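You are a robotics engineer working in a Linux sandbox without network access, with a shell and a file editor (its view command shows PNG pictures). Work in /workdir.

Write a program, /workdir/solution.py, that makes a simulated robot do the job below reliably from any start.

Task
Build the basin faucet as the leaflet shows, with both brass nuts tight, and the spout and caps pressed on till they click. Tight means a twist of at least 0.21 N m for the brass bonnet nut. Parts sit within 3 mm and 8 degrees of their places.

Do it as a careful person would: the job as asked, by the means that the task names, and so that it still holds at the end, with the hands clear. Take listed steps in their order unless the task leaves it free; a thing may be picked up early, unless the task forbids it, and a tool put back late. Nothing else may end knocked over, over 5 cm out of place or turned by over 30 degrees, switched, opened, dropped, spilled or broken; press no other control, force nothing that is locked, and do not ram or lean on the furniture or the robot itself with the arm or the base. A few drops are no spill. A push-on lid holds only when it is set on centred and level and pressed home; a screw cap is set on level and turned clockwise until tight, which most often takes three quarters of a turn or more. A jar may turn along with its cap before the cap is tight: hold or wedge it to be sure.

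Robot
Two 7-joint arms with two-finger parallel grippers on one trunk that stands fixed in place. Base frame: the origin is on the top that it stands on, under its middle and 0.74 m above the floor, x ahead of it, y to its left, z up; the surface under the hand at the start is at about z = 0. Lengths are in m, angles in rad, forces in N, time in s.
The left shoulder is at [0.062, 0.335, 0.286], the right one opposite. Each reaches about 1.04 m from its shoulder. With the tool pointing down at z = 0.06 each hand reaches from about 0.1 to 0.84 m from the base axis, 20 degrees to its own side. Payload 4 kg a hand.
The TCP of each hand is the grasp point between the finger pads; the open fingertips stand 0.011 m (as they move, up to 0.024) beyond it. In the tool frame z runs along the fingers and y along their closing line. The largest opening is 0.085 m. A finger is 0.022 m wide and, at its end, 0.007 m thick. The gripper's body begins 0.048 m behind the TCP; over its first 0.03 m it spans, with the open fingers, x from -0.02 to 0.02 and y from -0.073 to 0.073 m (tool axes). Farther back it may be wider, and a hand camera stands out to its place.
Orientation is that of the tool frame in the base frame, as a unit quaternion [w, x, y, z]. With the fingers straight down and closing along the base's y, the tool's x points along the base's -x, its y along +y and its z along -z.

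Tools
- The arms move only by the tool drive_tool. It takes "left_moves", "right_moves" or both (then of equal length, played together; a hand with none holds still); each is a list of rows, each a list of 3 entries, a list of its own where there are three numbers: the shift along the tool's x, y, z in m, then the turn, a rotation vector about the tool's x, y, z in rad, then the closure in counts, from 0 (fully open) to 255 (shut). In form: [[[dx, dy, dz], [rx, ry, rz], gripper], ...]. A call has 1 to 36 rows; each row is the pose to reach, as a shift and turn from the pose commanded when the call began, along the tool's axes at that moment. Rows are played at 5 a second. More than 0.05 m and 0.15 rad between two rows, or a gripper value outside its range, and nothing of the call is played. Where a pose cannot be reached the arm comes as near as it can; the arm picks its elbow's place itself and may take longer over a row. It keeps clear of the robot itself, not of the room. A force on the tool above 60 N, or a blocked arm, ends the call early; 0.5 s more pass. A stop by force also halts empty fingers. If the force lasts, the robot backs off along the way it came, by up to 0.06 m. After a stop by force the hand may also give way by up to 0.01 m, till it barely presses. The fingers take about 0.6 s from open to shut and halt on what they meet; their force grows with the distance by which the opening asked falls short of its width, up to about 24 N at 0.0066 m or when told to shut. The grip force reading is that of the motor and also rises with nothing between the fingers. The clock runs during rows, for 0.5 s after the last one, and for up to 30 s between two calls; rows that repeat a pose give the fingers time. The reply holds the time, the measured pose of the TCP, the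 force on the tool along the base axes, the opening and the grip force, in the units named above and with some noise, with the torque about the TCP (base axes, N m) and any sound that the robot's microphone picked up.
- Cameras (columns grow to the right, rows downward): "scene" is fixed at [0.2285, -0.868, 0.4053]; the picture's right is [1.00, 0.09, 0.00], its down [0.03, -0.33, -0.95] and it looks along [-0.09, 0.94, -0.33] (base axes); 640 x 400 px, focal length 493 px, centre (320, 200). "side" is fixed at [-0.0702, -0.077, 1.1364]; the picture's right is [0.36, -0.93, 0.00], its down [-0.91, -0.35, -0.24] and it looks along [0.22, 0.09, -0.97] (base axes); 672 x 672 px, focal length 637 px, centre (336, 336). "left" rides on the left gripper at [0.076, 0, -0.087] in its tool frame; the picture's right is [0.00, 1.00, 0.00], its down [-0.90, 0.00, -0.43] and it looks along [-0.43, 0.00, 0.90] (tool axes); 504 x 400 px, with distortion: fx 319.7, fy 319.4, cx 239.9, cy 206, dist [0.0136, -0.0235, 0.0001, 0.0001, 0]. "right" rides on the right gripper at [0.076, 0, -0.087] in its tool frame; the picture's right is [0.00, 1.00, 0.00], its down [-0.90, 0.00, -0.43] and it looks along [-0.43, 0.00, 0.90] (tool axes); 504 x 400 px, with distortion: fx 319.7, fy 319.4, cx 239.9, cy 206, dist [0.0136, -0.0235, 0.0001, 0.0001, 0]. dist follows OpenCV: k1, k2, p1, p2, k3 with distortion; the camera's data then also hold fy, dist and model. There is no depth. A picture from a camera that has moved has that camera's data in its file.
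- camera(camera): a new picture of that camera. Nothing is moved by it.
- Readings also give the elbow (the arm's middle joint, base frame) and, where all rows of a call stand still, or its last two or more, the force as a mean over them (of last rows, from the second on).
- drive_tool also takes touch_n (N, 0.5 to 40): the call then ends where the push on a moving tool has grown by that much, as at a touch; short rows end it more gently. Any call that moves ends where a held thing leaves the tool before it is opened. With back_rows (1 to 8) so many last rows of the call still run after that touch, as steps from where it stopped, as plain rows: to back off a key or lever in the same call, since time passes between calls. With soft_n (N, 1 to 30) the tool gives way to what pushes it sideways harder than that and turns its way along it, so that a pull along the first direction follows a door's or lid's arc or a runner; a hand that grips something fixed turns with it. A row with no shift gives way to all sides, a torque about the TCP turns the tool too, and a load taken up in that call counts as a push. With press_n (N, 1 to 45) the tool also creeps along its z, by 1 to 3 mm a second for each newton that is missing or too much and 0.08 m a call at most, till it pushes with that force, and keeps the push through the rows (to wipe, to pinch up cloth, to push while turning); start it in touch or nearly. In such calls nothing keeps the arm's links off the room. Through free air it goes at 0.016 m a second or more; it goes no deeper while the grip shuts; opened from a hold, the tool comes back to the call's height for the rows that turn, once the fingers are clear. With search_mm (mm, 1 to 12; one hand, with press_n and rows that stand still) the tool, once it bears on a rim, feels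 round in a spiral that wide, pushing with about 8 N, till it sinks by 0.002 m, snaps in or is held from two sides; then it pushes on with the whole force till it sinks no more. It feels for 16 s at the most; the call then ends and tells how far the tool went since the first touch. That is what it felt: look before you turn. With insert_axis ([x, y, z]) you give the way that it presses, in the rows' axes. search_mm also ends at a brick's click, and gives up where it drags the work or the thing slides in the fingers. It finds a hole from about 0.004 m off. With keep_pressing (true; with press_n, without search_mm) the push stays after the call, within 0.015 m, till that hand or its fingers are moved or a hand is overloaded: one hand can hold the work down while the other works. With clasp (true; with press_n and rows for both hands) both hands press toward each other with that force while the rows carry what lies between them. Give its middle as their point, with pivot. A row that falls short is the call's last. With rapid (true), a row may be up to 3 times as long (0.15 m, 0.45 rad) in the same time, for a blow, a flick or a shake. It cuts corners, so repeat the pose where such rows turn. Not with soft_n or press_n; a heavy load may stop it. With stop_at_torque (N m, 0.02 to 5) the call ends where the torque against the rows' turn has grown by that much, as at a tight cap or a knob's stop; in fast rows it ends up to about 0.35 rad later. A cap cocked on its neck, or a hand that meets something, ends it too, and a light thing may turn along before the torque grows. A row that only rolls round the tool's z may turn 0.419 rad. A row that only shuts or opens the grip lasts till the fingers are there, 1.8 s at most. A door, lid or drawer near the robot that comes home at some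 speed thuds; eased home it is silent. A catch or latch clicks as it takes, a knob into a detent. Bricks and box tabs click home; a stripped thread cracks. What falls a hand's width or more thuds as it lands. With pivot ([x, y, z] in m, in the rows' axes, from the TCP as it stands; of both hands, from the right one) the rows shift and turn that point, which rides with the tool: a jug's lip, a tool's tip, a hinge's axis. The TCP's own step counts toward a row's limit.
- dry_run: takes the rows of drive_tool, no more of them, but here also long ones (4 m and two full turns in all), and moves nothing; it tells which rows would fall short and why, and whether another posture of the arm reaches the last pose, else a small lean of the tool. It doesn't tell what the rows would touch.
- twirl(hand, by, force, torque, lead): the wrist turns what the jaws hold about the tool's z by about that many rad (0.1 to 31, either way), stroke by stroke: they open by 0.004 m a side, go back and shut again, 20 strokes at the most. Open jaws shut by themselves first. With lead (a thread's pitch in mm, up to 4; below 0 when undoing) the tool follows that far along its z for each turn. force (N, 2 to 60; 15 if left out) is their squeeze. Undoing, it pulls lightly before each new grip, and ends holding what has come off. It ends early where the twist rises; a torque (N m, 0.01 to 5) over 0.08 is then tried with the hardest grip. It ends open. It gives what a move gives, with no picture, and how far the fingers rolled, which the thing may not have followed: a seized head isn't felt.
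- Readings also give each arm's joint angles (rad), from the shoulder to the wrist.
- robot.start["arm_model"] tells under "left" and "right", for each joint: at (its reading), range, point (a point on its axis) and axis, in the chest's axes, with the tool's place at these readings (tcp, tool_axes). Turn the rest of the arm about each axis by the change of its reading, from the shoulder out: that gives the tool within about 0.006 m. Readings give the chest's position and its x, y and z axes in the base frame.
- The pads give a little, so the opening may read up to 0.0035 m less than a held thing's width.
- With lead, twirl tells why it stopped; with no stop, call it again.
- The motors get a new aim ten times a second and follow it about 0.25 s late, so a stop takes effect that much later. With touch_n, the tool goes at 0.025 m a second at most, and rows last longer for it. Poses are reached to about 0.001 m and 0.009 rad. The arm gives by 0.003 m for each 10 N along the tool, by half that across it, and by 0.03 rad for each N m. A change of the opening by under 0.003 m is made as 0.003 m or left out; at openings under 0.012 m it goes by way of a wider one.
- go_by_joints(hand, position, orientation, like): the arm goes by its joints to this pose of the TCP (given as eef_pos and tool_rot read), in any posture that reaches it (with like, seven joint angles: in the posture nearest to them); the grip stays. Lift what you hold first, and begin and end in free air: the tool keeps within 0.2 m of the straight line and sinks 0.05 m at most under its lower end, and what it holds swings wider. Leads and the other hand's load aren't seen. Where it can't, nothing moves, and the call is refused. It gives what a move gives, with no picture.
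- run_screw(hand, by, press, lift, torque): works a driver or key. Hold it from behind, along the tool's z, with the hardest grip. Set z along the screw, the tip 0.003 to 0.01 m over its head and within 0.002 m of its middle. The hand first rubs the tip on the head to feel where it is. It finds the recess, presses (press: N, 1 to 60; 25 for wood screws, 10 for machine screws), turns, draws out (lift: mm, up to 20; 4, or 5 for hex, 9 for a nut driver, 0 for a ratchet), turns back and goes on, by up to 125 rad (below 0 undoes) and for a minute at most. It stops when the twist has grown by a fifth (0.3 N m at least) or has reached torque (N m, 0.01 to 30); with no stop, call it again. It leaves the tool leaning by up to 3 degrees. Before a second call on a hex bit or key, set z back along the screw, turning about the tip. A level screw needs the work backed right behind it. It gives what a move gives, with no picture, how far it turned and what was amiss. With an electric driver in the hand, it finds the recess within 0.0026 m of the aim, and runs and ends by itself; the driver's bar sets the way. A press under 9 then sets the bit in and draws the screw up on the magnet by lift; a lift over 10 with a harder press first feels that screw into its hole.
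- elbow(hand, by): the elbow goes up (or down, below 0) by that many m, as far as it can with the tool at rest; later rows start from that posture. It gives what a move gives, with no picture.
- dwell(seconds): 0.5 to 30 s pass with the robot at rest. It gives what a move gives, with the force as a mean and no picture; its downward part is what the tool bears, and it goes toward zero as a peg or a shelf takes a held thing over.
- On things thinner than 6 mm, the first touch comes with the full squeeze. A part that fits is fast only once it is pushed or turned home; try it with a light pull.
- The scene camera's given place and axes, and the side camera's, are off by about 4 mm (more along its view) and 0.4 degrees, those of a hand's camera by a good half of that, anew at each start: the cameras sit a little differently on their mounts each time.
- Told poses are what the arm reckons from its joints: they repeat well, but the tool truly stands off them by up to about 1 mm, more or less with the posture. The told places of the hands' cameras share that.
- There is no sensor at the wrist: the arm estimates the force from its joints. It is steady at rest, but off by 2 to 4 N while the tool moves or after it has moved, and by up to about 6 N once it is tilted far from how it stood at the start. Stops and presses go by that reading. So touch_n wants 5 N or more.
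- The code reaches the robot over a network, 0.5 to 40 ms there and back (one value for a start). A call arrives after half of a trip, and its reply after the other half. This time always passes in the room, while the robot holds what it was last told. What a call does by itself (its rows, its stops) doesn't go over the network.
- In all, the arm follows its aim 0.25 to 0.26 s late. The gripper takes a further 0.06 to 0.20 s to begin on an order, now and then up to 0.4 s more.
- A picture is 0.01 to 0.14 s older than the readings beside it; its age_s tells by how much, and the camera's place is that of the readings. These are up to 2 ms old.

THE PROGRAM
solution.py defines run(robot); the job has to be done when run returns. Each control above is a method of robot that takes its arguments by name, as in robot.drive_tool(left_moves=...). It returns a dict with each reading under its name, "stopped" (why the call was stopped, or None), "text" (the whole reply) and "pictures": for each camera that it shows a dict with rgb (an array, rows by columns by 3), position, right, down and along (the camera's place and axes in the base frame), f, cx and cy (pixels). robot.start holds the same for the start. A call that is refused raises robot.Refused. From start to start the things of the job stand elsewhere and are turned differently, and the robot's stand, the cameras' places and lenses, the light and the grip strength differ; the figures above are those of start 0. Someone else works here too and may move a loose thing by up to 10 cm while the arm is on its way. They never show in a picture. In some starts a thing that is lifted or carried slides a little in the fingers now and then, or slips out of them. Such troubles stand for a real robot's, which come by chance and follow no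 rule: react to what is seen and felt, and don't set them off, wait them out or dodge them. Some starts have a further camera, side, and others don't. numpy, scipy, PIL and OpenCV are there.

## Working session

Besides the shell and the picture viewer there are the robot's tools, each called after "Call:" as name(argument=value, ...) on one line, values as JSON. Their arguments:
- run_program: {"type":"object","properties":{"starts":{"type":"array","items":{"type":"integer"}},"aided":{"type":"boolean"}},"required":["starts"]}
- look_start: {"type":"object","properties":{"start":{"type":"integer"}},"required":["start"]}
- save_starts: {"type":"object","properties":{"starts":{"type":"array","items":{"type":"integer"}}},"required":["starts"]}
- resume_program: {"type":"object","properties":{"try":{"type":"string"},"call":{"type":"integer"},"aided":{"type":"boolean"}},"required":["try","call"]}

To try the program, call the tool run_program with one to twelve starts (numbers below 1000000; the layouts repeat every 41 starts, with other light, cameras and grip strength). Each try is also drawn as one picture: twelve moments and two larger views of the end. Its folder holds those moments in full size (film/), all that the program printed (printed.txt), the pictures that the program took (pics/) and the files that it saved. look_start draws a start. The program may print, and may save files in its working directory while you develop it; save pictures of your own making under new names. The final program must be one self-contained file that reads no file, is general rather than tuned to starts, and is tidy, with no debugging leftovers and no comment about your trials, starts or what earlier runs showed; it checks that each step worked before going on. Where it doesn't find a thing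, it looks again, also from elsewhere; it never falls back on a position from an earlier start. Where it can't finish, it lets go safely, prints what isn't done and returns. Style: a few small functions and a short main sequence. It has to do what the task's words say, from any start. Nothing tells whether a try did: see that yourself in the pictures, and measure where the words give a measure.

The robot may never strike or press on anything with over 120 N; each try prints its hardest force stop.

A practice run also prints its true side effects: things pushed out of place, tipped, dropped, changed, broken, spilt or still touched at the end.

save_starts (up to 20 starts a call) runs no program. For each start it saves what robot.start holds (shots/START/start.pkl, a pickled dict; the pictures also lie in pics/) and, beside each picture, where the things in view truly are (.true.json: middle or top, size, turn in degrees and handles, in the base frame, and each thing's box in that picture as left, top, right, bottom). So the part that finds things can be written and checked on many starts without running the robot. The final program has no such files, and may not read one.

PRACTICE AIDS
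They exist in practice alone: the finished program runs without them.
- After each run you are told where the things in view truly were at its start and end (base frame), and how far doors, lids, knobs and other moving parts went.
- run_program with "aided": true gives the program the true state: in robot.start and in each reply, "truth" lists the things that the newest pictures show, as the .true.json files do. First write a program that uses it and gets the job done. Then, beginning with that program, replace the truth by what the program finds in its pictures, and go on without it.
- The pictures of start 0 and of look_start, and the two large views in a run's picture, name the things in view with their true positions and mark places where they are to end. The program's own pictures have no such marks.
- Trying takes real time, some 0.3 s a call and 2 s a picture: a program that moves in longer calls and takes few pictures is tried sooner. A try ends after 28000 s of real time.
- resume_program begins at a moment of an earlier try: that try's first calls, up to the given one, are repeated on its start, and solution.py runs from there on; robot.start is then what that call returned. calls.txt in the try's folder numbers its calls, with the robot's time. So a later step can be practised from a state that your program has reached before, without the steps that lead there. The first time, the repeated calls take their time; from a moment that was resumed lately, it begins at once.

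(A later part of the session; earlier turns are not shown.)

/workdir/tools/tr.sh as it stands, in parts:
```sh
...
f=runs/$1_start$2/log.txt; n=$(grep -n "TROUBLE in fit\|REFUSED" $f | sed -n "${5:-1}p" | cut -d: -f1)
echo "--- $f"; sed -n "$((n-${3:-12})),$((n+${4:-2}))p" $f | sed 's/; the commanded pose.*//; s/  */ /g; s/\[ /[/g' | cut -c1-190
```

View /workdir/runs/032_start226/film.png

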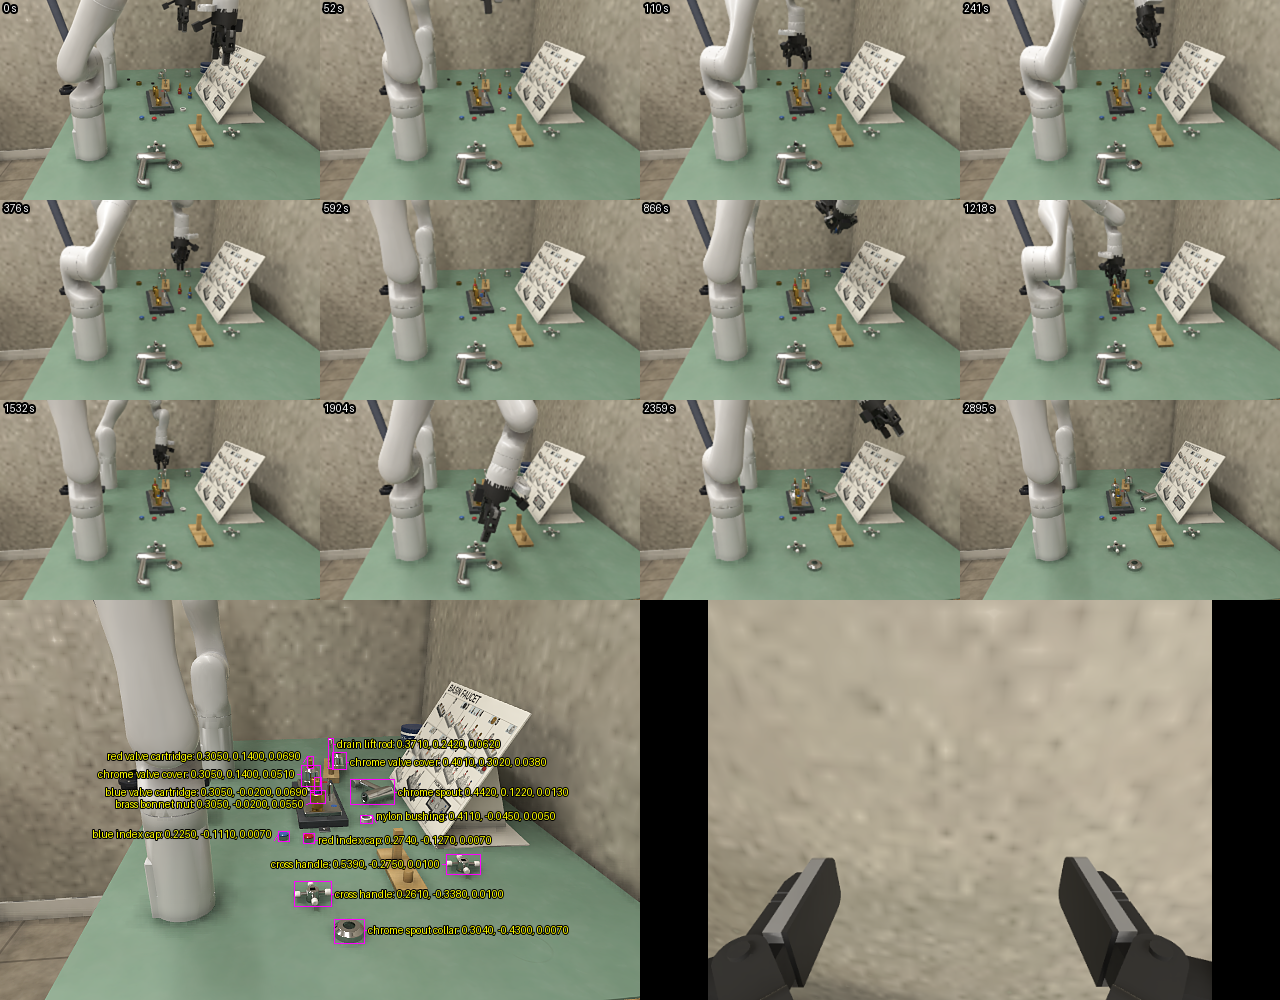

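```bash
cd /workdir; f=runs/032_start226/log.txt; (sed -n '753,780p;827,842p;888,920p;965,977p' $f | grep -v "  \. " ; echo ...; sed -n '977,1111p;1156,1175p' $f | grep -v "  \. \|travel") | sed 's/  */ /g; s/\[ /[/g' | cut -c1-150
```

```text
 729 1508.5 fit =========== 6 cover (0, -80)
 729 1508.5 choose_way= cover [376.43 466.91 0. ] tilt 0 left slant 0 goal [304.92 140. 30.18] cpu 0.7
 729 1508.5 take 
 729 1508.5 choose_way= cover [376.43 466.91 0. ] tilt 0 left slant 0 goal [304.92 140. 30.18] cpu 0.6
 741 1530.3 sighted cover [376.55 466.43 -0.01] tilt 0 mark 0.66
 741 1530.3 review= v139 v140 [376.55 466.43 -0.01] true-est [0.45 0.57 0.01] yaw 49.0/0 tilt 0/0 cpu 0.3
 741 1530.3 grasp 
 747 1537.4 feel_load= v141 [0.71 -0.13 37.09] [-1.32 0.2 ] true-est [0.1 0.13 -0.3 ] yaw 49.0/1 tilt 0/1 cpu 0.4
 748 1539.3 set_on 
 748 1539.3 line_up 
 749 1541.6 TROUBLE in line_up the fingers don't hold the cover
 749 1541.6 TROUBLE in set_on the fingers don't hold the cover
 749 1541.6 TROUBLE in fit the fingers don't hold the cover
 749 1541.6 free_hands 
 824 1634.1 survey= body [304.88 60. 0.16] yaw 180.0 
 rack [372.7 241.85 0. ] 0.40 notruth
 stand [424.64 -265.85 0. ] 0.36 notruth
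 cover [555.18 493.62 0. ] 0.58 true-est [-0.18 0.38 0. ] yaw 84.0/0 tilt 0/0
 cover [314.84 -415.63 42. ] 0.34 true-est [86.16 717.63 17. ] yaw 21.0/0 tilt 0/180
 bushing [410.59 -44.85 0. ] 0.92 true-est [0.41 -0.15 0. ] yaw 82.0/0 tilt 0/0
 collar [303.55 -429.38 0. ] 0.50 true-est [0.45 -0.62 0. ] yaw 37.0/0 tilt 0/0
 spout [283.16 -398.73 20.58] 0.52 true-est [-4.64 -4.66 -4.32] yaw -93.0/-93 tilt 90/90
 handle [537.55 -275.58 0. ] 0.49 true-est [1.45 0.58 0. ] yaw -8.0/82 tilt 0/0
 handle [259.98 -338.59 0. ] 0.39 true-est [1.02 0.59 0. ] yaw -179.0/1 tilt 0/0
 red cap [274.64 -126.36 0. ] 0.26 true-est [-0.64 -0.64 0.5 ] yaw 28.0/0 tilt 0/0
 blue cap [225.37 -111.22 0. ] 0.64 true-est [-0.37 0.22 0.5 ] yaw 24.0/0 tilt 0/0
 rod [372.44 241.98 5.04] 0.30 true-est [-0.09 -0.67 0.48] yaw -98.0/82 tilt 2/2 cpu 59.4
 824 1634.1 fit =========== 6 cover (0, -80)
 824 1634.1 choose_way= cover [555.18 493.62 0. ] tilt 0 left slant 0 goal [304.92 140. 30.18] cpu 0.5
 824 1634.1 take 
 865 1724.3 fit =========== 7 cover (0, 80)
 865 1724.3 choose_way= cover [314.84 -415.63 42. ] tilt 180 right slant 180 goal [460. 0. 330.] THEN left slant 0 goal [304.86 -20. 30.15] cpu 6.1
 865 1724.3 take 
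 865 1724.3 choose_way= cover [314.84 -415.63 42. ] tilt 180 right slant 180 goal [460. 0. 330.] THEN left slant 0 goal [304.86 -20. 30.15] cpu 5.7
 877 1757.9 sighted cover [310.9 -429.51 42.13] tilt 180 mark 0.18
 877 1757.9 sighted cover [306.77 -433.06 0. ] tilt 0 mark 0.40
 877 1757.9 sighted cover [218.4 -407.08 0. ] tilt 0 mark 0.10
 877 1757.9 sighted cover [115.4 -361.63 0. ] tilt 0 mark 0.25
 877 1757.9 sighted cover [217.82 -491.98 0. ] tilt 0 mark 0.20
 877 1757.9 sighted cover [324.61 -426.59 23.45] tilt 94 mark 0.29
 877 1757.9 sighted cover [295.76 -448.62 23.45] tilt 94 mark 0.31
 877 1757.9 sighted cover [244.98 -412.74 23.45] tilt 94 mark 0.16
 877 1757.9 sighted cover [210.45 -415.12 23.45] tilt 94 mark 0.14
 877 1757.9 sighted cover [246.64 -402.09 23.45] tilt 94 mark 0.22
 877 1757.9 sighted cover [284.92 -406.05 23.45] tilt 94 mark 0.16
 877 1757.9 sighted cover [235.05 -494.18 23.45] tilt 94 mark 0.21
 877 1757.9 sighted cover [217.76 -466.72 23.45] tilt 94 mark 0.06
 877 1757.9 sighted cover [306.3 -432.8 42. ] tilt 180 mark 0.21
 877 1757.9 sighted cover [235.47 -411.1 42. ] tilt 180 mark 0.07
 877 1757.9 sighted cover [222.52 -484.26 42. ] tilt 180 mark 0.12
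 877 1757.9 sighted cover [266.84 -399.91 42. ] tilt 180 mark 0.14
 877 1757.9 review= v165 v166 [115.4 -361.63 0. ] true-est [189.6 501.63 30. ] yaw 55.0/0 tilt 0/0 cpu 5.4
 877 1757.9 choose_way= cover [115.4 -361.63 0. ] tilt 0 None cpu 10.9
 877 1757.9 TROUBLE in take the cover can't be reached
 877 1757.9 TROUBLE in fit the cover can't be reached
 950 1871.1 survey= body [304.88 60. 0.16] yaw 180.0 
 rack [372.82 241.88 0. ] 0.46 notruth
 stand [424.7 -266.41 0. ] 0.44 notruth
 cover [225.28 -460.95 23.45] 0.27 true-est [86.2 620.86 29.2 ] yaw 55.0/-18 tilt 0/94
 bushing [410.69 -44.68 0. ] 0.90 true-est [0.31 -0.32 0. ] yaw 82.0/0 tilt 0/0
 collar [303.56 -429.89 0. ] 0.56 true-est [0.44 -0.11 0. ] yaw 37.0/0 tilt 0/0
 spout [280.33 -401.17 13.95] 0.52 true-est [-1.97 -2.02 1.57] yaw -93.0/-93 tilt 90/89
 handle [260.1 -338.56 0. ] 0.41 true-est [0.9 0.56 0. ] yaw -179.0/1 tilt 0/0
 handle [537.39 -275.01 0. ] 0.47 true-est [1.61 0.01 0. ] yaw -8.0/82 tilt 0/0
 red cap [274.42 -126.6 0. ] 0.69 true-est [-0.42 -0.4 0.5 ] yaw 28.0/0 tilt 0/0
 blue cap [225.61 -111.05 0. ] 0.34 true-est [-0.61 0.05 0.5 ] yaw 24.0/0 tilt 0/0
 rod [372.49 241.98 5.03] 0.30 true-est [-0.16 -0.37 0.49] yaw -98.0/82 tilt 2/1 cpu 57.4
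 950 1871.1 fit =========== 7 cover (0, 80)
...
 950 1871.1 fit =========== 7 cover (0, 80)
 950 1871.1 choose_way= cover [225.28 -460.95 23.45] tilt 94 None cpu 3.2
 950 1871.1 make_room_at 
 950 1871.1 set_aside 
 950 1871.1 take 
 959 1914.7 sighted spout [280.91 -400.86 15.23] tilt 90 mark 0.59
 959 1914.7 review= v183 v184 [280.91 -400.86 15.23] true-est [-2.68 -2.17 -0.63] yaw -93.0/-93 tilt 90/90 cpu 0.4
 959 1914.7 grasp 
 965 1921.2 feel_load= v185 [32.55 -0.17 4.85] [-55.29 0.28] true-est [-2.77 -1.95 -0.52] yaw -93.0/-93 tilt 90/90 cpu 1.5
 966 1924.0 set_down 
 971 1935.9 feel_load= v186 [32.27 -0.12 3.58] [-54.69 0.24] true-est [1.05 3.12 -1.11] yaw 58.0/120 tilt 91/91 cpu 1.3
 973 1940.3 let_go 
 977 1944.6 take 
 977 1944.6 choose_way= cover [225.28 -460.95 23.45] tilt 94 left slant 126 goal [460. 0. 330.] THEN right slant 0 goal [304.86 -20. 30.15] cpu 1.8
 989 1971.2 sighted cover [225.25 -465.28 23.45] tilt 94 mark 0.07
 989 1971.2 sighted cover [353.71 -554.66 0. ] tilt 0 mark 0.13
 989 1971.2 sighted cover [298.38 -574.51 0. ] tilt 0 mark 0.10
 989 1971.2 sighted cover [239. -577.94 0. ] tilt 0 mark 0.11
 989 1971.2 sighted cover [218.33 -562.29 0. ] tilt 0 mark 0.08
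 989 1971.2 sighted cover [302.92 -532.42 23.45] tilt 94 mark 0.17
 989 1971.2 sighted cover [323.27 -578.21 23.45] tilt 94 mark 0.12
 989 1971.2 sighted cover [339.86 -529.66 23.45] tilt 94 mark 0.22
 989 1971.2 sighted cover [363.12 -567.78 23.45] tilt 94 mark 0.12
 989 1971.2 sighted cover [239.64 -551.09 23.45] tilt 94 mark 0.13
 989 1971.2 sighted cover [254.98 -587.43 23.45] tilt 94 mark 0.12
 989 1971.2 sighted cover [208.11 -523.5 23.45] tilt 94 mark 0.13
 989 1971.2 sighted cover [239.1 -539.68 23.45] tilt 94 mark 0.06
 989 1971.2 sighted cover [348.66 -547.36 42. ] tilt 180 mark 0.14
 989 1971.2 sighted cover [305.54 -559.46 42. ] tilt 180 mark 0.15
 989 1971.2 sighted cover [237.72 -571.7 42. ] tilt 180 mark 0.13
 989 1971.2 sighted cover [211.47 -555.25 42. ] tilt 180 mark 0.11
 989 1971.2 review= v187 v188 [339.86 -529.66 23.45] true-est [-47.58 686.29 29.2 ] yaw 55.0/37 tilt 0/94 cpu 6.5
 989 1971.2 choose_way= cover [339.86 -529.66 23.45] tilt 94 right slant 110 goal [460. 0. 330.] THEN left slant 0 goal [304.86 -20. 30.15] cpu 2.7
1002 2005.4 sighted cover [345.07 -541.91 23.56] tilt 94 mark 0.12
1002 2005.4 sighted cover [312.75 -432.27 0. ] tilt 0 mark 0.35
1002 2005.4 sighted cover [456.45 -572.9 0. ] tilt 0 mark 0.12
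1002 2005.4 sighted cover [410.29 -571.2 0. ] tilt 0 mark 0.09
1002 2005.4 sighted cover [363.76 -569.06 0. ] tilt 0 mark 0.10
1002 2005.4 sighted cover [292.83 -447.15 23.45] tilt 94 mark 0.28
1002 2005.4 sighted cover [325.27 -424.97 23.45] tilt 94 mark 0.25
1002 2005.4 sighted cover [412.19 -550.72 23.45] tilt 94 mark 0.14
1002 2005.4 sighted cover [405.6 -592.12 23.45] tilt 94 mark 0.13
1002 2005.4 sighted cover [354.93 -547.25 23.45] tilt 94 mark 0.12
1002 2005.4 sighted cover [434.06 -545.11 23.45] tilt 94 mark 0.13
1002 2005.4 sighted cover [367.19 -588.39 23.45] tilt 94 mark 0.11
1002 2005.4 sighted cover [436.97 -591.85 23.45] tilt 94 mark 0.13
1002 2005.4 sighted cover [308.22 -433.77 42. ] tilt 180 mark 0.17
1002 2005.4 sighted cover [411.19 -566.86 42. ] tilt 180 mark 0.14
1002 2005.4 sighted cover [386.11 -563.47 42. ] tilt 180 mark 0.12
1002 2005.4 sighted cover [448.16 -565.94 42. ] tilt 180 mark 0.12
1002 2005.4 review= v189 v190 [411.19 -566.86 42. ] true-est [-106.19 706.86 30. ] yaw 55.0/0 tilt 0/180 cpu 6.0
1002 2005.4 choose_way= cover [411.19 -566.86 42. ] tilt 180 right slant 140 goal [360. 0. 330.] THEN left slant 24 goal [304.86 -20. 30.15] cpu 4.1
1011 2032.3 sighted cover [419.42 -563.03 42. ] tilt 180 mark 0.15
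1011 2032.3 sighted cover [250.33 -568.29 0. ] tilt 0 mark 0.11
1011 2032.3 sighted cover [505.2 -548.81 0. ] tilt 0 mark 0.13
1011 2032.3 sighted cover [441.94 -542.7 0. ] tilt 0 mark 0.10
1011 2032.3 sighted cover [286.62 -547.86 0. ] tilt 0 mark 0.11
1011 2032.3 sighted cover [267.75 -547.84 23.45] tilt 94 mark 0.21
1011 2032.3 sighted cover [233.58 -572.35 23.45] tilt 94 mark 0.16
1011 2032.3 sighted cover [485.76 -525.76 23.45] tilt 94 mark 0.14
1011 2032.3 sighted cover [514.52 -561.91 23.45] tilt 94 mark 0.12
1011 2032.3 sighted cover [288.3 -522.38 23.45] tilt 94 mark 0.10
1011 2032.3 sighted cover [299.5 -563.74 23.45] tilt 94 mark 0.11
1011 2032.3 sighted cover [441.81 -516.43 23.45] tilt 94 mark 0.17
1011 2032.3 sighted cover [347.7 -535.14 23.45] tilt 94 mark 0.10
1011 2032.3 sighted cover [256.77 -557.77 42. ] tilt 180 mark 0.16
1011 2032.3 sighted cover [497.29 -535.27 42. ] tilt 180 mark 0.12
1011 2032.3 sighted cover [303.34 -534.56 42. ] tilt 180 mark 0.13
1011 2032.3 sighted cover [453.84 -535.61 42. ] tilt 180 mark 0.10
1011 2032.3 review= v191 v192 [267.75 -547.84 23.45] true-est [52.98 701.66 29.2 ] yaw 55.0/-49 tilt 0/94 cpu 5.7
1011 2032.3 choose_way= cover [267.75 -547.84 23.45] tilt 94 right slant 134 goal [460. 0. 250.] THEN left slant 24 goal [304.86 -20. 30.15] cpu 1.5
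1018 2050.7 sighted cover [268.07 -534.83 23.48] tilt 94 mark 0.14
1018 2050.7 sighted cover [69.22 -547.42 0. ] tilt 0 mark 0.13
1018 2050.7 sighted cover [208.44 -551.98 0. ] tilt 0 mark 0.12
1018 2050.7 sighted cover [285.18 -552.63 0. ] tilt 0 mark 0.10
1018 2050.7 sighted cover [327.12 -555.49 0. ] tilt 0 mark 0.10
1018 2050.7 sighted cover [51.63 -469.64 23.45] tilt 94 mark 0.07
1018 2050.7 sighted cover [44.56 -515.34 23.45] tilt 94 mark 0.08
1018 2050.7 sighted cover [61.53 -569.64 23.45] tilt 94 mark 0.11
1018 2050.7 sighted cover [86.79 -527.6 23.45] tilt 94 mark 0.17
1018 2050.7 sighted cover [219.62 -527.58 23.45] tilt 94 mark 0.14
1018 2050.7 sighted cover [104.31 -532.23 23.45] tilt 94 mark 0.26
1018 2050.7 sighted cover [371.12 -520.44 23.45] tilt 94 mark 0.13
1018 2050.7 sighted cover [85.01 -559.44 23.45] tilt 94 mark 0.11
1018 2050.7 sighted cover [67.84 -465.56 42. ] tilt 180 mark 0.22
1018 2050.7 sighted cover [67.18 -516.94 42. ] tilt 180 mark 0.19
1018 2050.7 sighted cover [83.6 -527.33 42. ] tilt 180 mark 0.18
1018 2050.7 sighted cover [364.81 -547.06 42. ] tilt 180 mark 0.11
1018 2050.7 review= v193 v194 [104.31 -532.23 23.45] true-est [215.44 687.09 29.2 ] yaw 55.0/-45 tilt 0/94 cpu 5.1
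1018 2050.7 TROUBLE in take the cover doesn't stay put
1018 2050.7 TROUBLE in fit the cover doesn't stay put
1091 2151.0 survey= body [304.88 60. 0.16] yaw 180.0 
 rack [372.7 242.16 0. ] 0.40 notruth
 stand [424.34 -265.59 0. ] 0.36 notruth
 cover [439.4 175.12 0. ] 0.24 true-est [-38.4 126.88 17. ] yaw 21.0/0 tilt 0/0
 bushing [410.53 -45.2 0. ] 0.92 true-est [0.47 0.2 0. ] yaw 82.0/0 tilt 0/0
 collar [302.74 -430.46 0. ] 0.67 true-est [1.26 0.46 0. ] yaw 37.0/0 tilt 0/0
 spout [428.64 57.18 13.11] 0.53 true-est [0.54 1.57 0.04] yaw 120.0/119 tilt 90/86
 handle [537.38 -275.31 0. ] 0.47 true-est [1.62 0.31 0. ] yaw -8.0/82 tilt 0/0
 handle [259.6 -338.49 0. ] 0.46 true-est [1.4 0.49 0. ] yaw -179.0/1 tilt 0/0
 red cap [275.02 -126.64 0. ] 0.72 true-est [-1.02 -0.36 0.5 ] yaw 28.0/0 tilt 0/0
 blue cap [225.54 -111.89 0. ] 0.36 true-est [-0.54 0.89 0.5 ] yaw 24.0/0 tilt 0/0
 rod [372.44 242.25 5.04] 0.19 true-est [0.03 -0.78 0.48] yaw -98.0/82 tilt 2/2 cpu 55.3
1092 2184.2 . go_by r -> [498. -262.8 924.2] F [0. -1.3 0.2] o 85.3 miss 0.9 dq 0.01
1093 2187.3 . go_by l -> [550.8 67.5 517.2] F [-1.4 1.6 2.4] o 84.9 miss 0.5 dq 0.02
1094 2190.3 . go_by l -> [305. 60.2 180.4] F [0.4 -0.1 1.7] o 84.9 miss 0.3 dq 0.02
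1097 2201.4 . go_by l -> [305.4 59.9 180.3] F [-0.6 0.4 2. ] o 84.9 miss 0.5 dq 0.04
1100 2207.9 . go_by l -> [305.1 60.1 179.9] F [-0.8 -0.8 1.4] o 84.9 miss 0.4 dq 0.00
1102 2208.9 find_on_plate= None cpu 78.7
1102 2208.9 fit =========== 7 cover (0, 80)
1102 2208.9 choose_way= cover [439.4 175.12 0. ] tilt 0 left slant 0 goal [304.86 -20. 30.15] cpu 0.6
```

```bash
cd /workdir; f=runs/032_start221/log.txt; (sed -n '713,775p;819,905p' $f ) | sed 's/; the commanded pose.*//; s/  */ /g; s/\[ /[/g' | cut -c1-175
```

```text
 717 1356.3 fit =========== 10 spout (0, 0)
 717 1356.3 make_room_for_spout 
 717 1356.3 choose_way= spout [328.72 -332.87 17.09] tilt 94 right slant 86 goal [460. 0. 330.] THEN left slant 0 goal [304.93 -140.05 48.04] cpu 0.9
 717 1356.3 take 
 717 1356.3 choose_way= spout [328.72 -332.87 17.09] tilt 94 right slant 86 goal [460. 0. 330.] THEN left slant 0 goal [304.93 -140.05 48.04] cpu 1.0
 718 1361.4 . go_by l -> [572.3 -36.8 522.9] F [-0.5 -0.9 1. ] o 53.2 miss 0.9 dq 0.01
 719 1363.3 . go_by l -> [497.4 263. 923.2] F [-0.8 -1.6 0.6] o 53.2 miss 0.8 dq 0.01
 720 1365.8 . go_by r -> [625.2 -291.8 463.6] F [-0.1 0.7 -0.4] o 85.2 miss 0.9 dq 0.02
 721 1368.3 . go_by r -> [377.3 -336.1 117.3] F [-0.9 0. 0.4] o 85.2 miss 0.1 dq 0.01
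 722 1369.4 . drive r 1 [-0. 0. 0.] -> [377.2 -336. 117.3] F [-0.7 0. 0.8] o 40.4 
 723 1370.3 . drive r 2 [-0. 0. 0.] -> [377.3 -336. 117.3] F [-0.7 0. 0.9] o 40.4 
 724 1373.7 . drive r 14 [-0. 0. 0.] -> [377.3 -335.8 117.6] F [-0.7 0.9 -0.3] o 40.4 
 727 1378.2 . drive r 14 [0. 0. 0.] -> [377.1 -336.2 117.8] F [-0.9 -1. 0. ] o 40.4 
 729 1379.3 sighted spout [328.21 -335.71 15.73] tilt 90 mark 0.53
 729 1379.3 review= v134 v135 [328.21 -335.71 15.73] true-est [2.11 1.37 -1.03] yaw 82.0/82 tilt 90/90 cpu 0.8
 729 1379.3 grasp 
 730 1381.2 . drive r 2 [-3.39 2.18 54.27] -> [365.4 -339.1 64.4] F [-0.7 0.4 0.7] o 40.4 
 731 1383.3 . drive r 8 [-0. 0. 35.] {'touch_n': 8} -> [362.5 -340.6 29.8] F [0.2 -0.1 -0.1] o 40.4 
 732 1384.4 . drive r 1 [-0. 0. 0.] -> [362.7 -340.5 29.8] F [0.3 0.3 0.1] o 30.0 
 733 1385.4 . drive r 2 [-0. 0. 0.] -> [362.7 -340.5 29.8] F [0.5 -0.5 0.1] o 30.0 
 735 1386.4 feel_load= v136 [-33.73 0.03 16.51] [57.13 -0.05] true-est [3.26 1.57 -1.05] yaw 82.0/82 tilt 90/90 cpu 1.3
 736 1389.2 . drive r 5 [-2.89 1.53 -39.87] -> [362.4 -340.6 68.8] F [-0.1 0.5 -1.6] o 30.0 
 736 1389.2 hand_over 
 737 1395.6 . go_by r -> [459.6 13.5 365. ] F [-1.2 1.2 -0.8] o 30.0 miss 0.3 dq 0.02
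 739 1396.7 feel_load= v137 [-33.73 0.03 16.51] [57.13 -0.05] true-est [-2.56 1.7 1.31] yaw -89.0/180 tilt 43/43 cpu 1.3
 740 1401.7 . go_by l -> [460.2 113.5 453.1] F [0.7 -0.9 1.5] o 53.2 miss 0.6 dq 0.04
 741 1402.9 . drive l 1 [-0. -0. 0.] -> [460.2 113.5 453. ] F [0.7 -1. 1.5] o 41.2 
 742 1403.8 . drive l 2 [-0. -0. 0.] -> [460.2 113.5 453. ] F [0.7 -1. 1.6] o 41.2 
 744 1404.8 grasp 
 745 1406.1 . drive l 2 [-1.34 -2.2 54.5 ] -> [458.9 77.8 411.2] F [0.8 -1.7 2.5] o 41.2 
 746 1408.3 . drive l 8 [0. 0. 35.] {'touch_n': 8} -> [459.5 54. 385.9] F [0.5 -0.3 1.9] o 41.2 
 747 1409.2 . drive l 1 [0. 0. 0.] -> [459.5 53.9 386. ] F [0.3 -1.1 2. ] o 30.0 
 748 1410.2 . drive l 2 [0. 0. 0.] -> [459.5 53.9 386.1] F [0.3 -0.9 2. ] o 30.0 
 750 1411.2 feel_load= v139 [-0.72 0.03 77.54] [-0.05 -0.02] true-est [-2.2 1.15 2.04] yaw -89.0/-179 tilt 43/44 cpu 1.3
 750 1411.2 let_go 
 751 1413.6 . drive r 1 [0. -0. 0.] -> [459.6 13.2 365.1] F [-1.6 0.8 0.9] o 39.6 
 752 1414.5 . drive r 2 [0. -0. 0.] -> [459.6 13.2 364.7] F [-1.6 0.9 0.7] o 39.6 
 753 1415.7 . drive r 3 [0. 0. -30.] -> [459.9 -7.8 386.9] F [-2.1 1.7 0.6] o 39.6 
 754 1416.8 . drive r 3 [0. -0. -60.] -> [459.3 -48. 431.4] F [-1.9 2.5 0.3] o 39.6 
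 755 1422.0 . go_by r -> [497.3 -261.9 923.5] F [-1.3 0. -1.7] o 39.6 miss 0.8 dq 0.08
 755 1422.0 set_on 
 755 1422.0 line_up 
 756 1426.2 . go_by l -> [306.3 -139.9 190.8] F [0.3 0.8 -0.6] o 30.0 miss 1.0 dq 0.02
 757 1430.3 . drive l 14 [0. 0. 0.] -> [305.6 -140.3 191.3] F [-0.4 1.5 -1.3] o 30.0 
 760 1434.8 . drive l 14 [0. 0. 0.] -> [305.7 -140.5 191.8] F [-0.7 0.7 -0.9] o 30.0 
 762 1435.9 TROUBLE in feel_load the spout has swung round in the fingers
 762 1435.9 TROUBLE in line_up the spout has swung round in the fingers
 762 1435.9 TROUBLE in set_on the spout has swung round in the fingers
 762 1435.9 TROUBLE in fit the spout has swung round in the fingers
 762 1435.9 free_hands 
 762 1435.9 put_away 
 763 1437.7 . drive l 1 [0. 0. 0.] -> [305.8 -140.4 191.8] F [-0.8 0.7 -0.9] o 30.0 
 765 1438.8 feel_load= v142 [58.07 0.37 40.31] [-52.7 -0.31] true-est [-1.01 1.61 -4.9 ] yaw -91.0/180 tilt 74/67 cpu 1.0
 765 1438.8 set_down 
 766 1442.8 . drive l 3 [-0.11 -0.09 -90. ] -> [305.8 -139.4 281.3] F [-0.2 0.7 -1.3] o 30.0 
 767 1449.0 . go_by l -> [419.4 -76.4 131.3] F [-1. 0.1 -1.5] o 30.0 miss 0.4 dq 0.01
 768 1449.9 . drive l 2 [19.28 0. 22.98] -> [419.6 -76.3 100.5] F [-1.4 1.5 -2.2] o 30.0 
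 770 1451.0 feel_load= v143 [51.5 0.15 44.09] [-51.99 -0.11] true-est [-2.65 -2.94 -7.26] yaw 149.0/57 tilt 36/25 cpu 1.0
 771 1453.3 . drive l 4 [14.88 -0.81 9.33] {'touch_n': 8} -> [417.5 -81.2 85.1] F [-1.6 0. -0.4] o 30.0 
 772 1455.8 . drive l 6 [6.5 -0.24 8.24] {'touch_n': 5} -> [417. -81.6 74.8] F [-0.8 1.1 1.3] o 30.0 
 772 1455.8 let_go 
 773 1456.9 . drive l 1 [-0. -0. 0.] -> [417.1 -81.4 73.5] F [-0.5 0.9 -0.6] o 38.4 
 774 1457.8 . drive l 2 [-0. -0. 0.] -> [417.2 -81.4 73.8] F [-0.4 0.8 -0.6] o 38.4 
 847 1549.8 survey= body [304.92 -140.02 0.04] yaw 180.0 
 rack [494.55 122.8 0. ] 0.34 notruth
 stand [425.48 -466.61 0. ] 0.41 notruth
 spout [413.3 -90.12 16.09] 0.49 true-est [1.76 0.96 -1.17] yaw 83.0/83 tilt 90/88
 handle [223.63 -641.64 0. ] 0.36 true-est [0.37 1.64 0. ] yaw 163.0/74 tilt 0/0
 handle [530.05 -449.36 0. ] 0.48 true-est [-0.05 0.36 0. ] yaw -35.0/55 tilt 0/0
 red cap [154.88 -555.06 0. ] 0.82 true-est [-0.88 0.06 0.5 ] yaw 123.0/0 tilt 0/0
 blue cap [471.65 -300.35 0. ] 0.62 true-est [-1.65 -0.65 0.5 ] yaw 96.0/0 tilt 0/0
 rod [494.1 122.82 5.02] 0.25 true-est [0.01 0.14 0.49] yaw -90.0/90 tilt 2/1 cpu 41.4
 847 1549.8 fit =========== 10 spout (0, 0)
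 847 1549.8 make_room_for_spout 
 847 1549.8 choose_way= spout [413.3 -90.12 16.09] tilt 88 right slant 88 goal [460. 0. 330.] THEN left slant 0 goal [304.93 -140.05 48.04] cpu 1.0
 847 1549.8 take 
 847 1549.8 choose_way= spout [413.3 -90.12 16.09] tilt 88 right slant 88 goal [460. 0. 330.] THEN left slant 0 goal [304.93 -140.05 48.04] cpu 1.1
 848 1583.6 . go_by r -> [447.5 -87.4 120.6] F [0.2 0.1 0.9] o 85.2 miss 0.5 dq 0.02
 849 1585.0 . drive r 1 [0. -0. -0.] -> [447.9 -87.4 120.3] F [0.5 -0.9 0.5] o 40.8 
 850 1585.9 . drive r 2 [0. -0. -0.] -> [447.9 -87.4 120.3] F [0.8 -1.1 0.4] o 40.8 
 851 1589.3 . drive r 14 [0. -0. -0.] -> [447.8 -87.6 120.6] F [1.4 1.5 1. ] o 40.8 
 854 1593.8 . drive r 14 [0. 0. 0.] -> [447.5 -87.8 120.6] F [0.1 0.6 0.5] o 40.8 
 856 1594.8 sighted spout [412.34 -90.27 15.49] tilt 90 mark 0.56
 856 1594.8 sighted spout [412.45 -90.38 15.55] tilt 90 mark 0.56
 856 1594.8 sighted spout [491.96 -101.45 18.53] tilt 92 mark 0.28
 856 1594.8 sighted spout [558.94 0.16 10.7 ] tilt 92 mark 0.22
 856 1594.8 sighted spout [355.78 -97.6 -1.09] tilt 82 mark 0.09
 856 1594.8 sighted spout [359.95 -12.17 10.52] tilt 101 mark 0.15
 856 1594.8 sighted spout [296.78 -20.78 13.22] tilt 84 mark 0.09
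 856 1594.8 sighted spout [483.25 -167.07 34.39] tilt 112 mark 0.14
 856 1594.8 sighted spout [382.3 -70.65 27.22] tilt 95 mark 0.09
 856 1594.8 sighted spout [493.78 -30.3 22.6 ] tilt 92 mark 0.23
 856 1594.8 sighted spout [412.32 -89.92 14.39] tilt 88 mark 0.27
 856 1594.8 sighted spout [362.67 -167.34 8.47] tilt 93 mark 0.12
 856 1594.8 sighted spout [541.14 -116.89 33.37] tilt 96 mark 0.14
 856 1594.8 sighted spout [367.87 -258. 19.42] tilt 105 mark 0.11
 856 1594.8 sighted spout [365.89 -85.87 2.88] tilt 93 mark 0.16
 856 1594.8 sighted spout [295.87 -19.9 5.24] tilt 87 mark 0.14
 856 1594.8 sighted spout [484.29 -55.99 35.26] tilt 108 mark 0.13
 856 1594.8 review= v160 v161 [412.34 -90.27 15.49] true-est [2.67 1.17 -0.39] yaw 83.0/83 tilt 90/90 cpu 9.5
 856 1594.8 grasp 
 857 1605.6 . drive r 2 [0.96 1.66 56.98] -> [447.9 -93.7 63.2] F [0.5 0.2 -0.7] o 40.8 
 858 1607.7 . drive r 8 [-0. -0. 35.] {'touch_n': 8} -> [446.1 -94.9 28.4] F [-1.1 0.8 -0.3] o 40.8 
 859 1609.1 . drive r 1 [-0. 0. 0.] -> [446.8 -94.2 28.8] F [0.5 0.7 1.2] o 29.6 
 860 1610.0 . drive r 2 [-0. 0. 0.] -> [446.7 -94.2 28.8] F [1.2 0.3 1.6] o 29.6 
 862 1611.0 feel_load= v162 [-34.06 -0.02 14.61] [57.27 0.04] true-est [2.66 1.13 -0.39] yaw 82.0/83 tilt 90/90 cpu 1.4
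 863 1614.0 . drive r 5 [-1.54 1.5 -39.94] -> [446.4 -94.3 69. ] F [-0.2 0.4 -2.5] o 29.6 
 863 1614.0 hand_over 
 864 1621.8 . go_by r -> [460. 14.9 364.2] F [-2.2 0.3 -2. ] o 29.6 miss 0.6 dq 0.01
 866 1622.8 feel_load= v163 [-34.06 -0.02 14.61] [57.27 0.04] true-est [-2. 1.45 2.09] yaw -90.0/-180 tilt 44/44 cpu 1.4
 867 1627.2 . go_by l -> [459.2 116.8 450.2] F [0.4 -0.5 2.1] o 85.2 miss 0.6 dq 0.01
 868 1628.3 . drive l 1 [0. 0. 0.] -> [459.3 116.8 450.1] F [0.4 -0.5 2. ] o 40.4 
 869 1629.3 . drive l 2 [0. 0. 0.] -> [459.2 116.8 450.2] F [0.4 -0.5 2. ] o 40.4 
 871 1630.3 grasp 
 872 1631.8 . drive l 2 [0.37 -1.38 53.07] -> [459.5 81.3 410.6] F [0.3 -0.7 1.6] o 40.4 
 873 1633.7 . drive l 7 [0. 0. 35.] {'touch_n': 8} -> [459.9 56.3 386. ] F [2. -0.9 2.4] o 40.4 
 874 1634.7 . drive l 1 [0. 0. 0.] -> [459.7 56.3 386.1] F [0.7 -1.9 2.4] o 30.0 
 875 1635.6 . drive l 2 [0. 0. 0.] -> [459.7 56.1 386.1] F [0.4 -1.7 3.3] o 30.0 
 877 1636.7 feel_load= v165 [-1.58 -0.26 77.96] [1.72 0.27] true-est [-1.44 -0.99 0.46] yaw -90.0/178 tilt 44/45 cpu 1.2
 877 1636.7 let_go 
 878 1638.8 . drive r 1 [0. 0. 0.] -> [459.9 14.7 364.3] F [-1.8 0.7 -0.8] o 39.6 
 879 1639.7 . drive r 2 [0. 0. 0.] -> [459.9 14.7 364. ] F [-1.8 0.6 -0.7] o 39.6 
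 880 1640.9 . drive r 3 [0. 0. -30.] -> [460.1 -6.7 386. ] F [-0.7 0.9 -0.9] o 39.6 
 881 1642.0 . drive r 3 [0. 0. -60.] -> [459.2 -48.6 428.9] F [-1. 1.6 -0.3] o 39.6 
 882 1647.3 . go_by r -> [497.8 -262.6 923.4] F [-0.6 1.3 -1.5] o 39.6 miss 0.9 dq 0.01
 882 1647.3 set_on 
 882 1647.3 line_up 
 883 1652.5 . go_by l -> [304.3 -139.9 191.6] F [-0.6 1.6 -0.3] o 30.0 miss 0.4 dq 0.01
 884 1655.9 . drive l 14 [0. 0. 0.] -> [304.4 -140.4 192. ] F [0.3 1.6 -0.2] o 30.0 
 887 1660.4 . drive l 14 [-0. -0. 0.] -> [303.8 -139.6 192.5] F [-0.8 1.9 0.3] o 30.0 
 889 1661.4 TROUBLE in feel_load the spout has swung round in the fingers
 889 1661.4 TROUBLE in line_up the spout has swung round in the fingers
 889 1661.4 TROUBLE in set_on the spout has swung round in the fingers
 889 1661.4 TROUBLE in fit the spout has swung round in the fingers
 889 1661.4 free_hands 
 889 1661.4 put_away 
 890 1663.2 . drive l 1 [0. 0. 0.] -> [303.9 -139.5 192.5] F [-0.8 1.9 0.4] o 30.0 
 892 1664.3 feel_load= v168 [51.61 0.35 57.16] [-46.03 -0.25] true-est [-1.75 0.85 -0.68] yaw -90.0/-180 tilt 61/55 cpu 1.3
 892 1664.3 set_down 
 893 1669.2 . drive l 3 [2.67 0.37 -89.96] -> [303.8 -139.6 282.6] F [-1.1 1.4 0.6] o 30.0 
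 894 1674.8 . go_by l -> [420.3 3.4 141.9] F [-0.3 2.2 -0.5] o 30.0 miss 0.4 dq 0.02
 895 1675.6 . drive l 1 [12.2 0. 27.41] -> [420.1 3.5 112.2] F [-0.6 2.3 -0.7] o 30.0 
 897 1676.6 feel_load= v169 [49.01 0.84 59.09] [-45.79 -0.67] true-est [3.86 -3.09 -2.97] yaw 178.0/92 tilt 39/29 cpu 1.2
 898 1679.7 . drive l 3 [8.28 0.75 12.13] {'touch_n': 8} -> [419.4 1.5 97. ] F [-0.3 2.2 -0.7] o 30.0 
 899 1681.4 . drive l 6 [4.2 0.27 9.62] {'touch_n': 5} -> [419.3 0.5 85.7] F [-0.7 1. -1.7] o 30.0 
 899 1681.4 let_go 
 900 1682.4 . drive l 1 [0. 0. 0.] -> [419.3 0.8 87.1] F [-0.9 1.6 -0.1] o 39.3 
 901 1683.3 . drive l 2 [0. 0. 0.] -> [419.2 0.8 86.9] F [-0.9 1.6 -0.2] o 39.3 
 902 1684.7 . drive l 4 [0. 0. -30.] -> [417.6 -11.2 114.1] F [-0.5 1.9 -1.7] o 39.3 
 903 1685.8 . drive l 3 [-0. -0. -60.] -> [415.6 -35.2 169.1] F [-0.9 2.1 -0.7] o 39.3 
```

```bash
cd /workdir; f=runs/032_start221/log.txt; (sed -n '947,1431p' $f | grep -v "sighted\|go_by\|drive r [12] \|drive l [12] \| handle\| cap\|  rod\| rack\| stand\|14 \[" ) | sed 's/; the commanded pose.*//; s/  */ /g; s/\[ /[/g' | cut -c1-165; echo; for d in runs/02[2-9]_* runs/032_*; do [ -f $d/log.txt ] && awk -v d=$d '/TROUBLE in fit the spout|TROUBLE in go_on the spout/{sub(/.*TROUBLE in fit the spout/,""); s=s ";" $0} END{if(s)print d,s}' $d/log.txt; done | cut -c6-200
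```

```text
 974 1776.8 survey= body [304.92 -140.02 0.04] yaw 180.0 
 spout [355.14 15.18 21.32] 0.24 true-est [26.29 -12.68 2.78] yaw 174.0/89 tilt 27/82
 988 1846.2 find_on_plate= None cpu 113.7
 988 1846.2 fit =========== 10 spout (0, 0)
 988 1846.2 make_room_for_spout 
 988 1846.2 choose_way= spout [355.14 15.18 21.32] tilt 82 right slant 82 goal [460. 0. 330.] THEN left slant 0 goal [304.93 -140.05 48.04] cpu 1.2
 988 1846.2 take 
 988 1846.2 choose_way= spout [355.14 15.18 21.32] tilt 82 right slant 82 goal [460. 0. 330.] THEN left slant 0 goal [304.93 -140.05 48.04] cpu 1.2
1000 1899.2 review= v190 v191 [354.74 13.86 42.67] true-est [26.07 -10.31 -11.73] yaw 174.0/87 tilt 27/76 cpu 9.5
1000 1899.2 choose_way= spout [354.74 13.86 42.67] tilt 76 right slant 84 goal [460. 0. 330.] THEN left slant 0 goal [304.93 -140.05 48.04] cpu 1.0
1007 1920.0 review= v192 v193 [355.21 8.97 44.48] true-est [27.88 -7.59 -15.02] yaw 174.0/89 tilt 27/72 cpu 9.8
1007 1920.0 grasp 
1009 1933.1 . drive r 8 [0. 0. 35.] {'touch_n': 8} -> [384.7 14.1 68.5] F [-0.2 0.8 2.3] o 40.8 
1012 1936.2 TROUBLE in feel_load the fingers don't hold the spout
1012 1936.2 TROUBLE in grasp the fingers don't hold the spout
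1012 1936.2 TROUBLE in take the fingers don't hold the spout
1012 1936.2 TROUBLE in fit the fingers don't hold the spout
1012 1936.2 free_hands 
1012 1936.2 let_go 
1015 1939.2 . drive r 3 [0. -0. -30.] -> [377.8 17.1 97.4] F [0.3 0.8 -0.6] o 38.7 
1016 1940.3 survey 
1091 2042.8 survey= body [304.92 -140.02 0.04] yaw 180.0 
 spout [477.45 -5.94 33.44] 0.27 true-est [-24.88 -0.92 -8.94] yaw 174.0/76 tilt 27/85
1091 2042.8 fit =========== 10 spout (0, 0)
1091 2042.8 make_room_for_spout 
1091 2042.8 choose_way= spout [477.45 -5.94 33.44] tilt 85 right slant 85 goal [460. 0. 250.] THEN left slant 0 goal [304.93 -140.05 48.04] cpu 1.1
1091 2042.8 take 
1091 2042.8 choose_way= spout [477.45 -5.94 33.44] tilt 85 right slant 85 goal [460. 0. 250.] THEN left slant 0 goal [304.93 -140.05 48.04] cpu 1.0
1100 2088.4 review= v210 v211 [443.46 -8.18 45.57] true-est [-7.06 -2.74 -8.24] yaw 174.0/61 tilt 27/102 cpu 9.7
1100 2088.4 choose_way= spout [443.46 -8.18 45.57] tilt 102 right slant 102 goal [460. 0. 250.] THEN left slant 0 goal [304.93 -140.05 48.04] cpu 1.4
1107 2110.1 review= v212 v213 [357.43 27.36 27.63] true-est [25.39 -26.01 -5.55] yaw 174.0/88 tilt 27/71 cpu 10.4
1107 2110.1 choose_way= spout [357.43 27.36 27.63] tilt 71 right slant 79 goal [460. 0. 330.] THEN left slant 0 goal [304.93 -140.05 48.04] cpu 1.3
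1114 2141.8 review= v214 v215 [485.93 -2.83 19.67] true-est [-30.49 -2.25 -1.32] yaw 174.0/81 tilt 27/72 cpu 9.8
1114 2141.8 choose_way= spout [485.93 -2.83 19.67] tilt 72 right slant 80 goal [360. 0. 330.] THEN left slant 0 goal [304.93 -140.05 48.04] cpu 1.0
1121 2170.7 review= v216 v217 [424.21 -7.3 30.21] true-est [3.82 -5.85 -0.37] yaw 174.0/53 tilt 27/91 cpu 9.7
1121 2170.7 TROUBLE in take the spout doesn't stay put
1121 2170.7 TROUBLE in fit the spout doesn't stay put
1121 2170.7 free_hands 
1121 2170.7 survey 
1196 2278.8 survey= body [304.92 -140.02 0.04] yaw 180.0 
 spout [29.92 36.02 -6.53] 0.24 true-est [346.98 53.61 9.21] yaw 174.0/3 tilt 27/80
1210 2348.1 find_on_plate= None cpu 104.9
1210 2348.1 fit =========== 10 spout (0, 0)
1210 2348.1 make_room_for_spout 
1210 2348.1 choose_way= spout [29.92 36.02 -6.53] tilt 80 left slant 75 goal [460. 0. 250.] THEN right slant 0 goal [304.93 -140.05 48.04] cpu 0.6
1210 2348.1 take 
1210 2348.1 choose_way= spout [29.92 36.02 -6.53] tilt 80 left slant 75 goal [460. 0. 250.] THEN right slant 0 goal [304.93 -140.05 48.04] cpu 0.5
1219 2391.5 review= v238 v239 [27.17 25.89 0.42] true-est [345.21 56.61 1.05] yaw 174.0/8 tilt 27/66 cpu 6.0
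1219 2391.5 choose_way= spout [27.17 25.89 0.42] tilt 66 left slant 64 goal [460. 0. 250.] THEN right slant 8 goal [304.93 -140.05 48.04] cpu 0.6
1226 2408.2 review= v240 v241 [-39.2 -108.97 17.8 ] true-est [442.83 219.98 -5.99] yaw 174.0/-30 tilt 27/89 cpu 8.5
1226 2408.2 choose_way= spout [-39.2 -108.97 17.8 ] tilt 89 None cpu 2.9
1226 2408.2 TROUBLE in take the spout can't be reached
1226 2408.2 TROUBLE in fit the spout can't be reached
1226 2408.2 free_hands 
1226 2408.2 survey 
1299 2511.7 survey= body [304.92 -140.02 0.04] yaw 180.0 
 spout [27.32 29.51 -8.94] 0.25 true-est [348.92 55.39 5.81] yaw 174.0/6 tilt 27/67
1299 2511.7 fit =========== 10 spout (0, 0)
1299 2511.7 make_room_for_spout 
1299 2511.7 choose_way= spout [27.32 29.51 -8.94] tilt 67 left slant 63 goal [460. 0. 250.] THEN right slant 0 goal [304.93 -140.05 48.04] cpu 1.0
1299 2511.7 take 
1299 2511.7 choose_way= spout [27.32 29.51 -8.94] tilt 67 left slant 63 goal [460. 0. 250.] THEN right slant 0 goal [304.93 -140.05 48.04] cpu 1.1
1310 2561.1 review= v258 v259 [29.18 22.46 -4.27] true-est [350.43 61.01 -5.49] yaw 174.0/6 tilt 27/62 cpu 9.2
1310 2561.1 choose_way= spout [29.18 22.46 -4.27] tilt 62 left slant 65 goal [360. 0. 250.] THEN right slant 0 goal [304.93 -140.05 48.04] cpu 0.7
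1317 2581.0 review= v260 v261 [33.08 16.6 -8.83] true-est [358.43 64.3 -14.23] yaw 174.0/8 tilt 27/61 cpu 9.0
1317 2581.0 choose_way= spout [33.08 16.6 -8.83] tilt 61 left slant 70 goal [360. 0. 250.] THEN right slant 0 goal [304.93 -140.05 48.04] cpu 0.7
1324 2600.7 review= v262 v263 [36.8 19.58 -8.29] true-est [358.94 61.49 -17.34] yaw 174.0/11 tilt 27/65 cpu 10.0
1324 2600.7 grasp 
1326 2614.1 . drive l 8 [0. 0. 35.] {'touch_n': 8} -> [71.8 -34.3 76.6] F [-0.6 1.4 -1.2] o 28.9 
1329 2617.0 TROUBLE in feel_load the fingers don't hold the spout
1329 2617.0 TROUBLE in grasp the fingers don't hold the spout
1329 2617.0 TROUBLE in take the fingers don't hold the spout
1329 2617.0 TROUBLE in fit the fingers don't hold the spout

022_start121 ; can't be reached
026_start138 ; isn't in its place; doesn't stay put; can't be reached; can't be reached; can't be reached
032_start221 ; has swung round in the fingers; has swung round in the fingers; doesn't stay put; can't be reached
```

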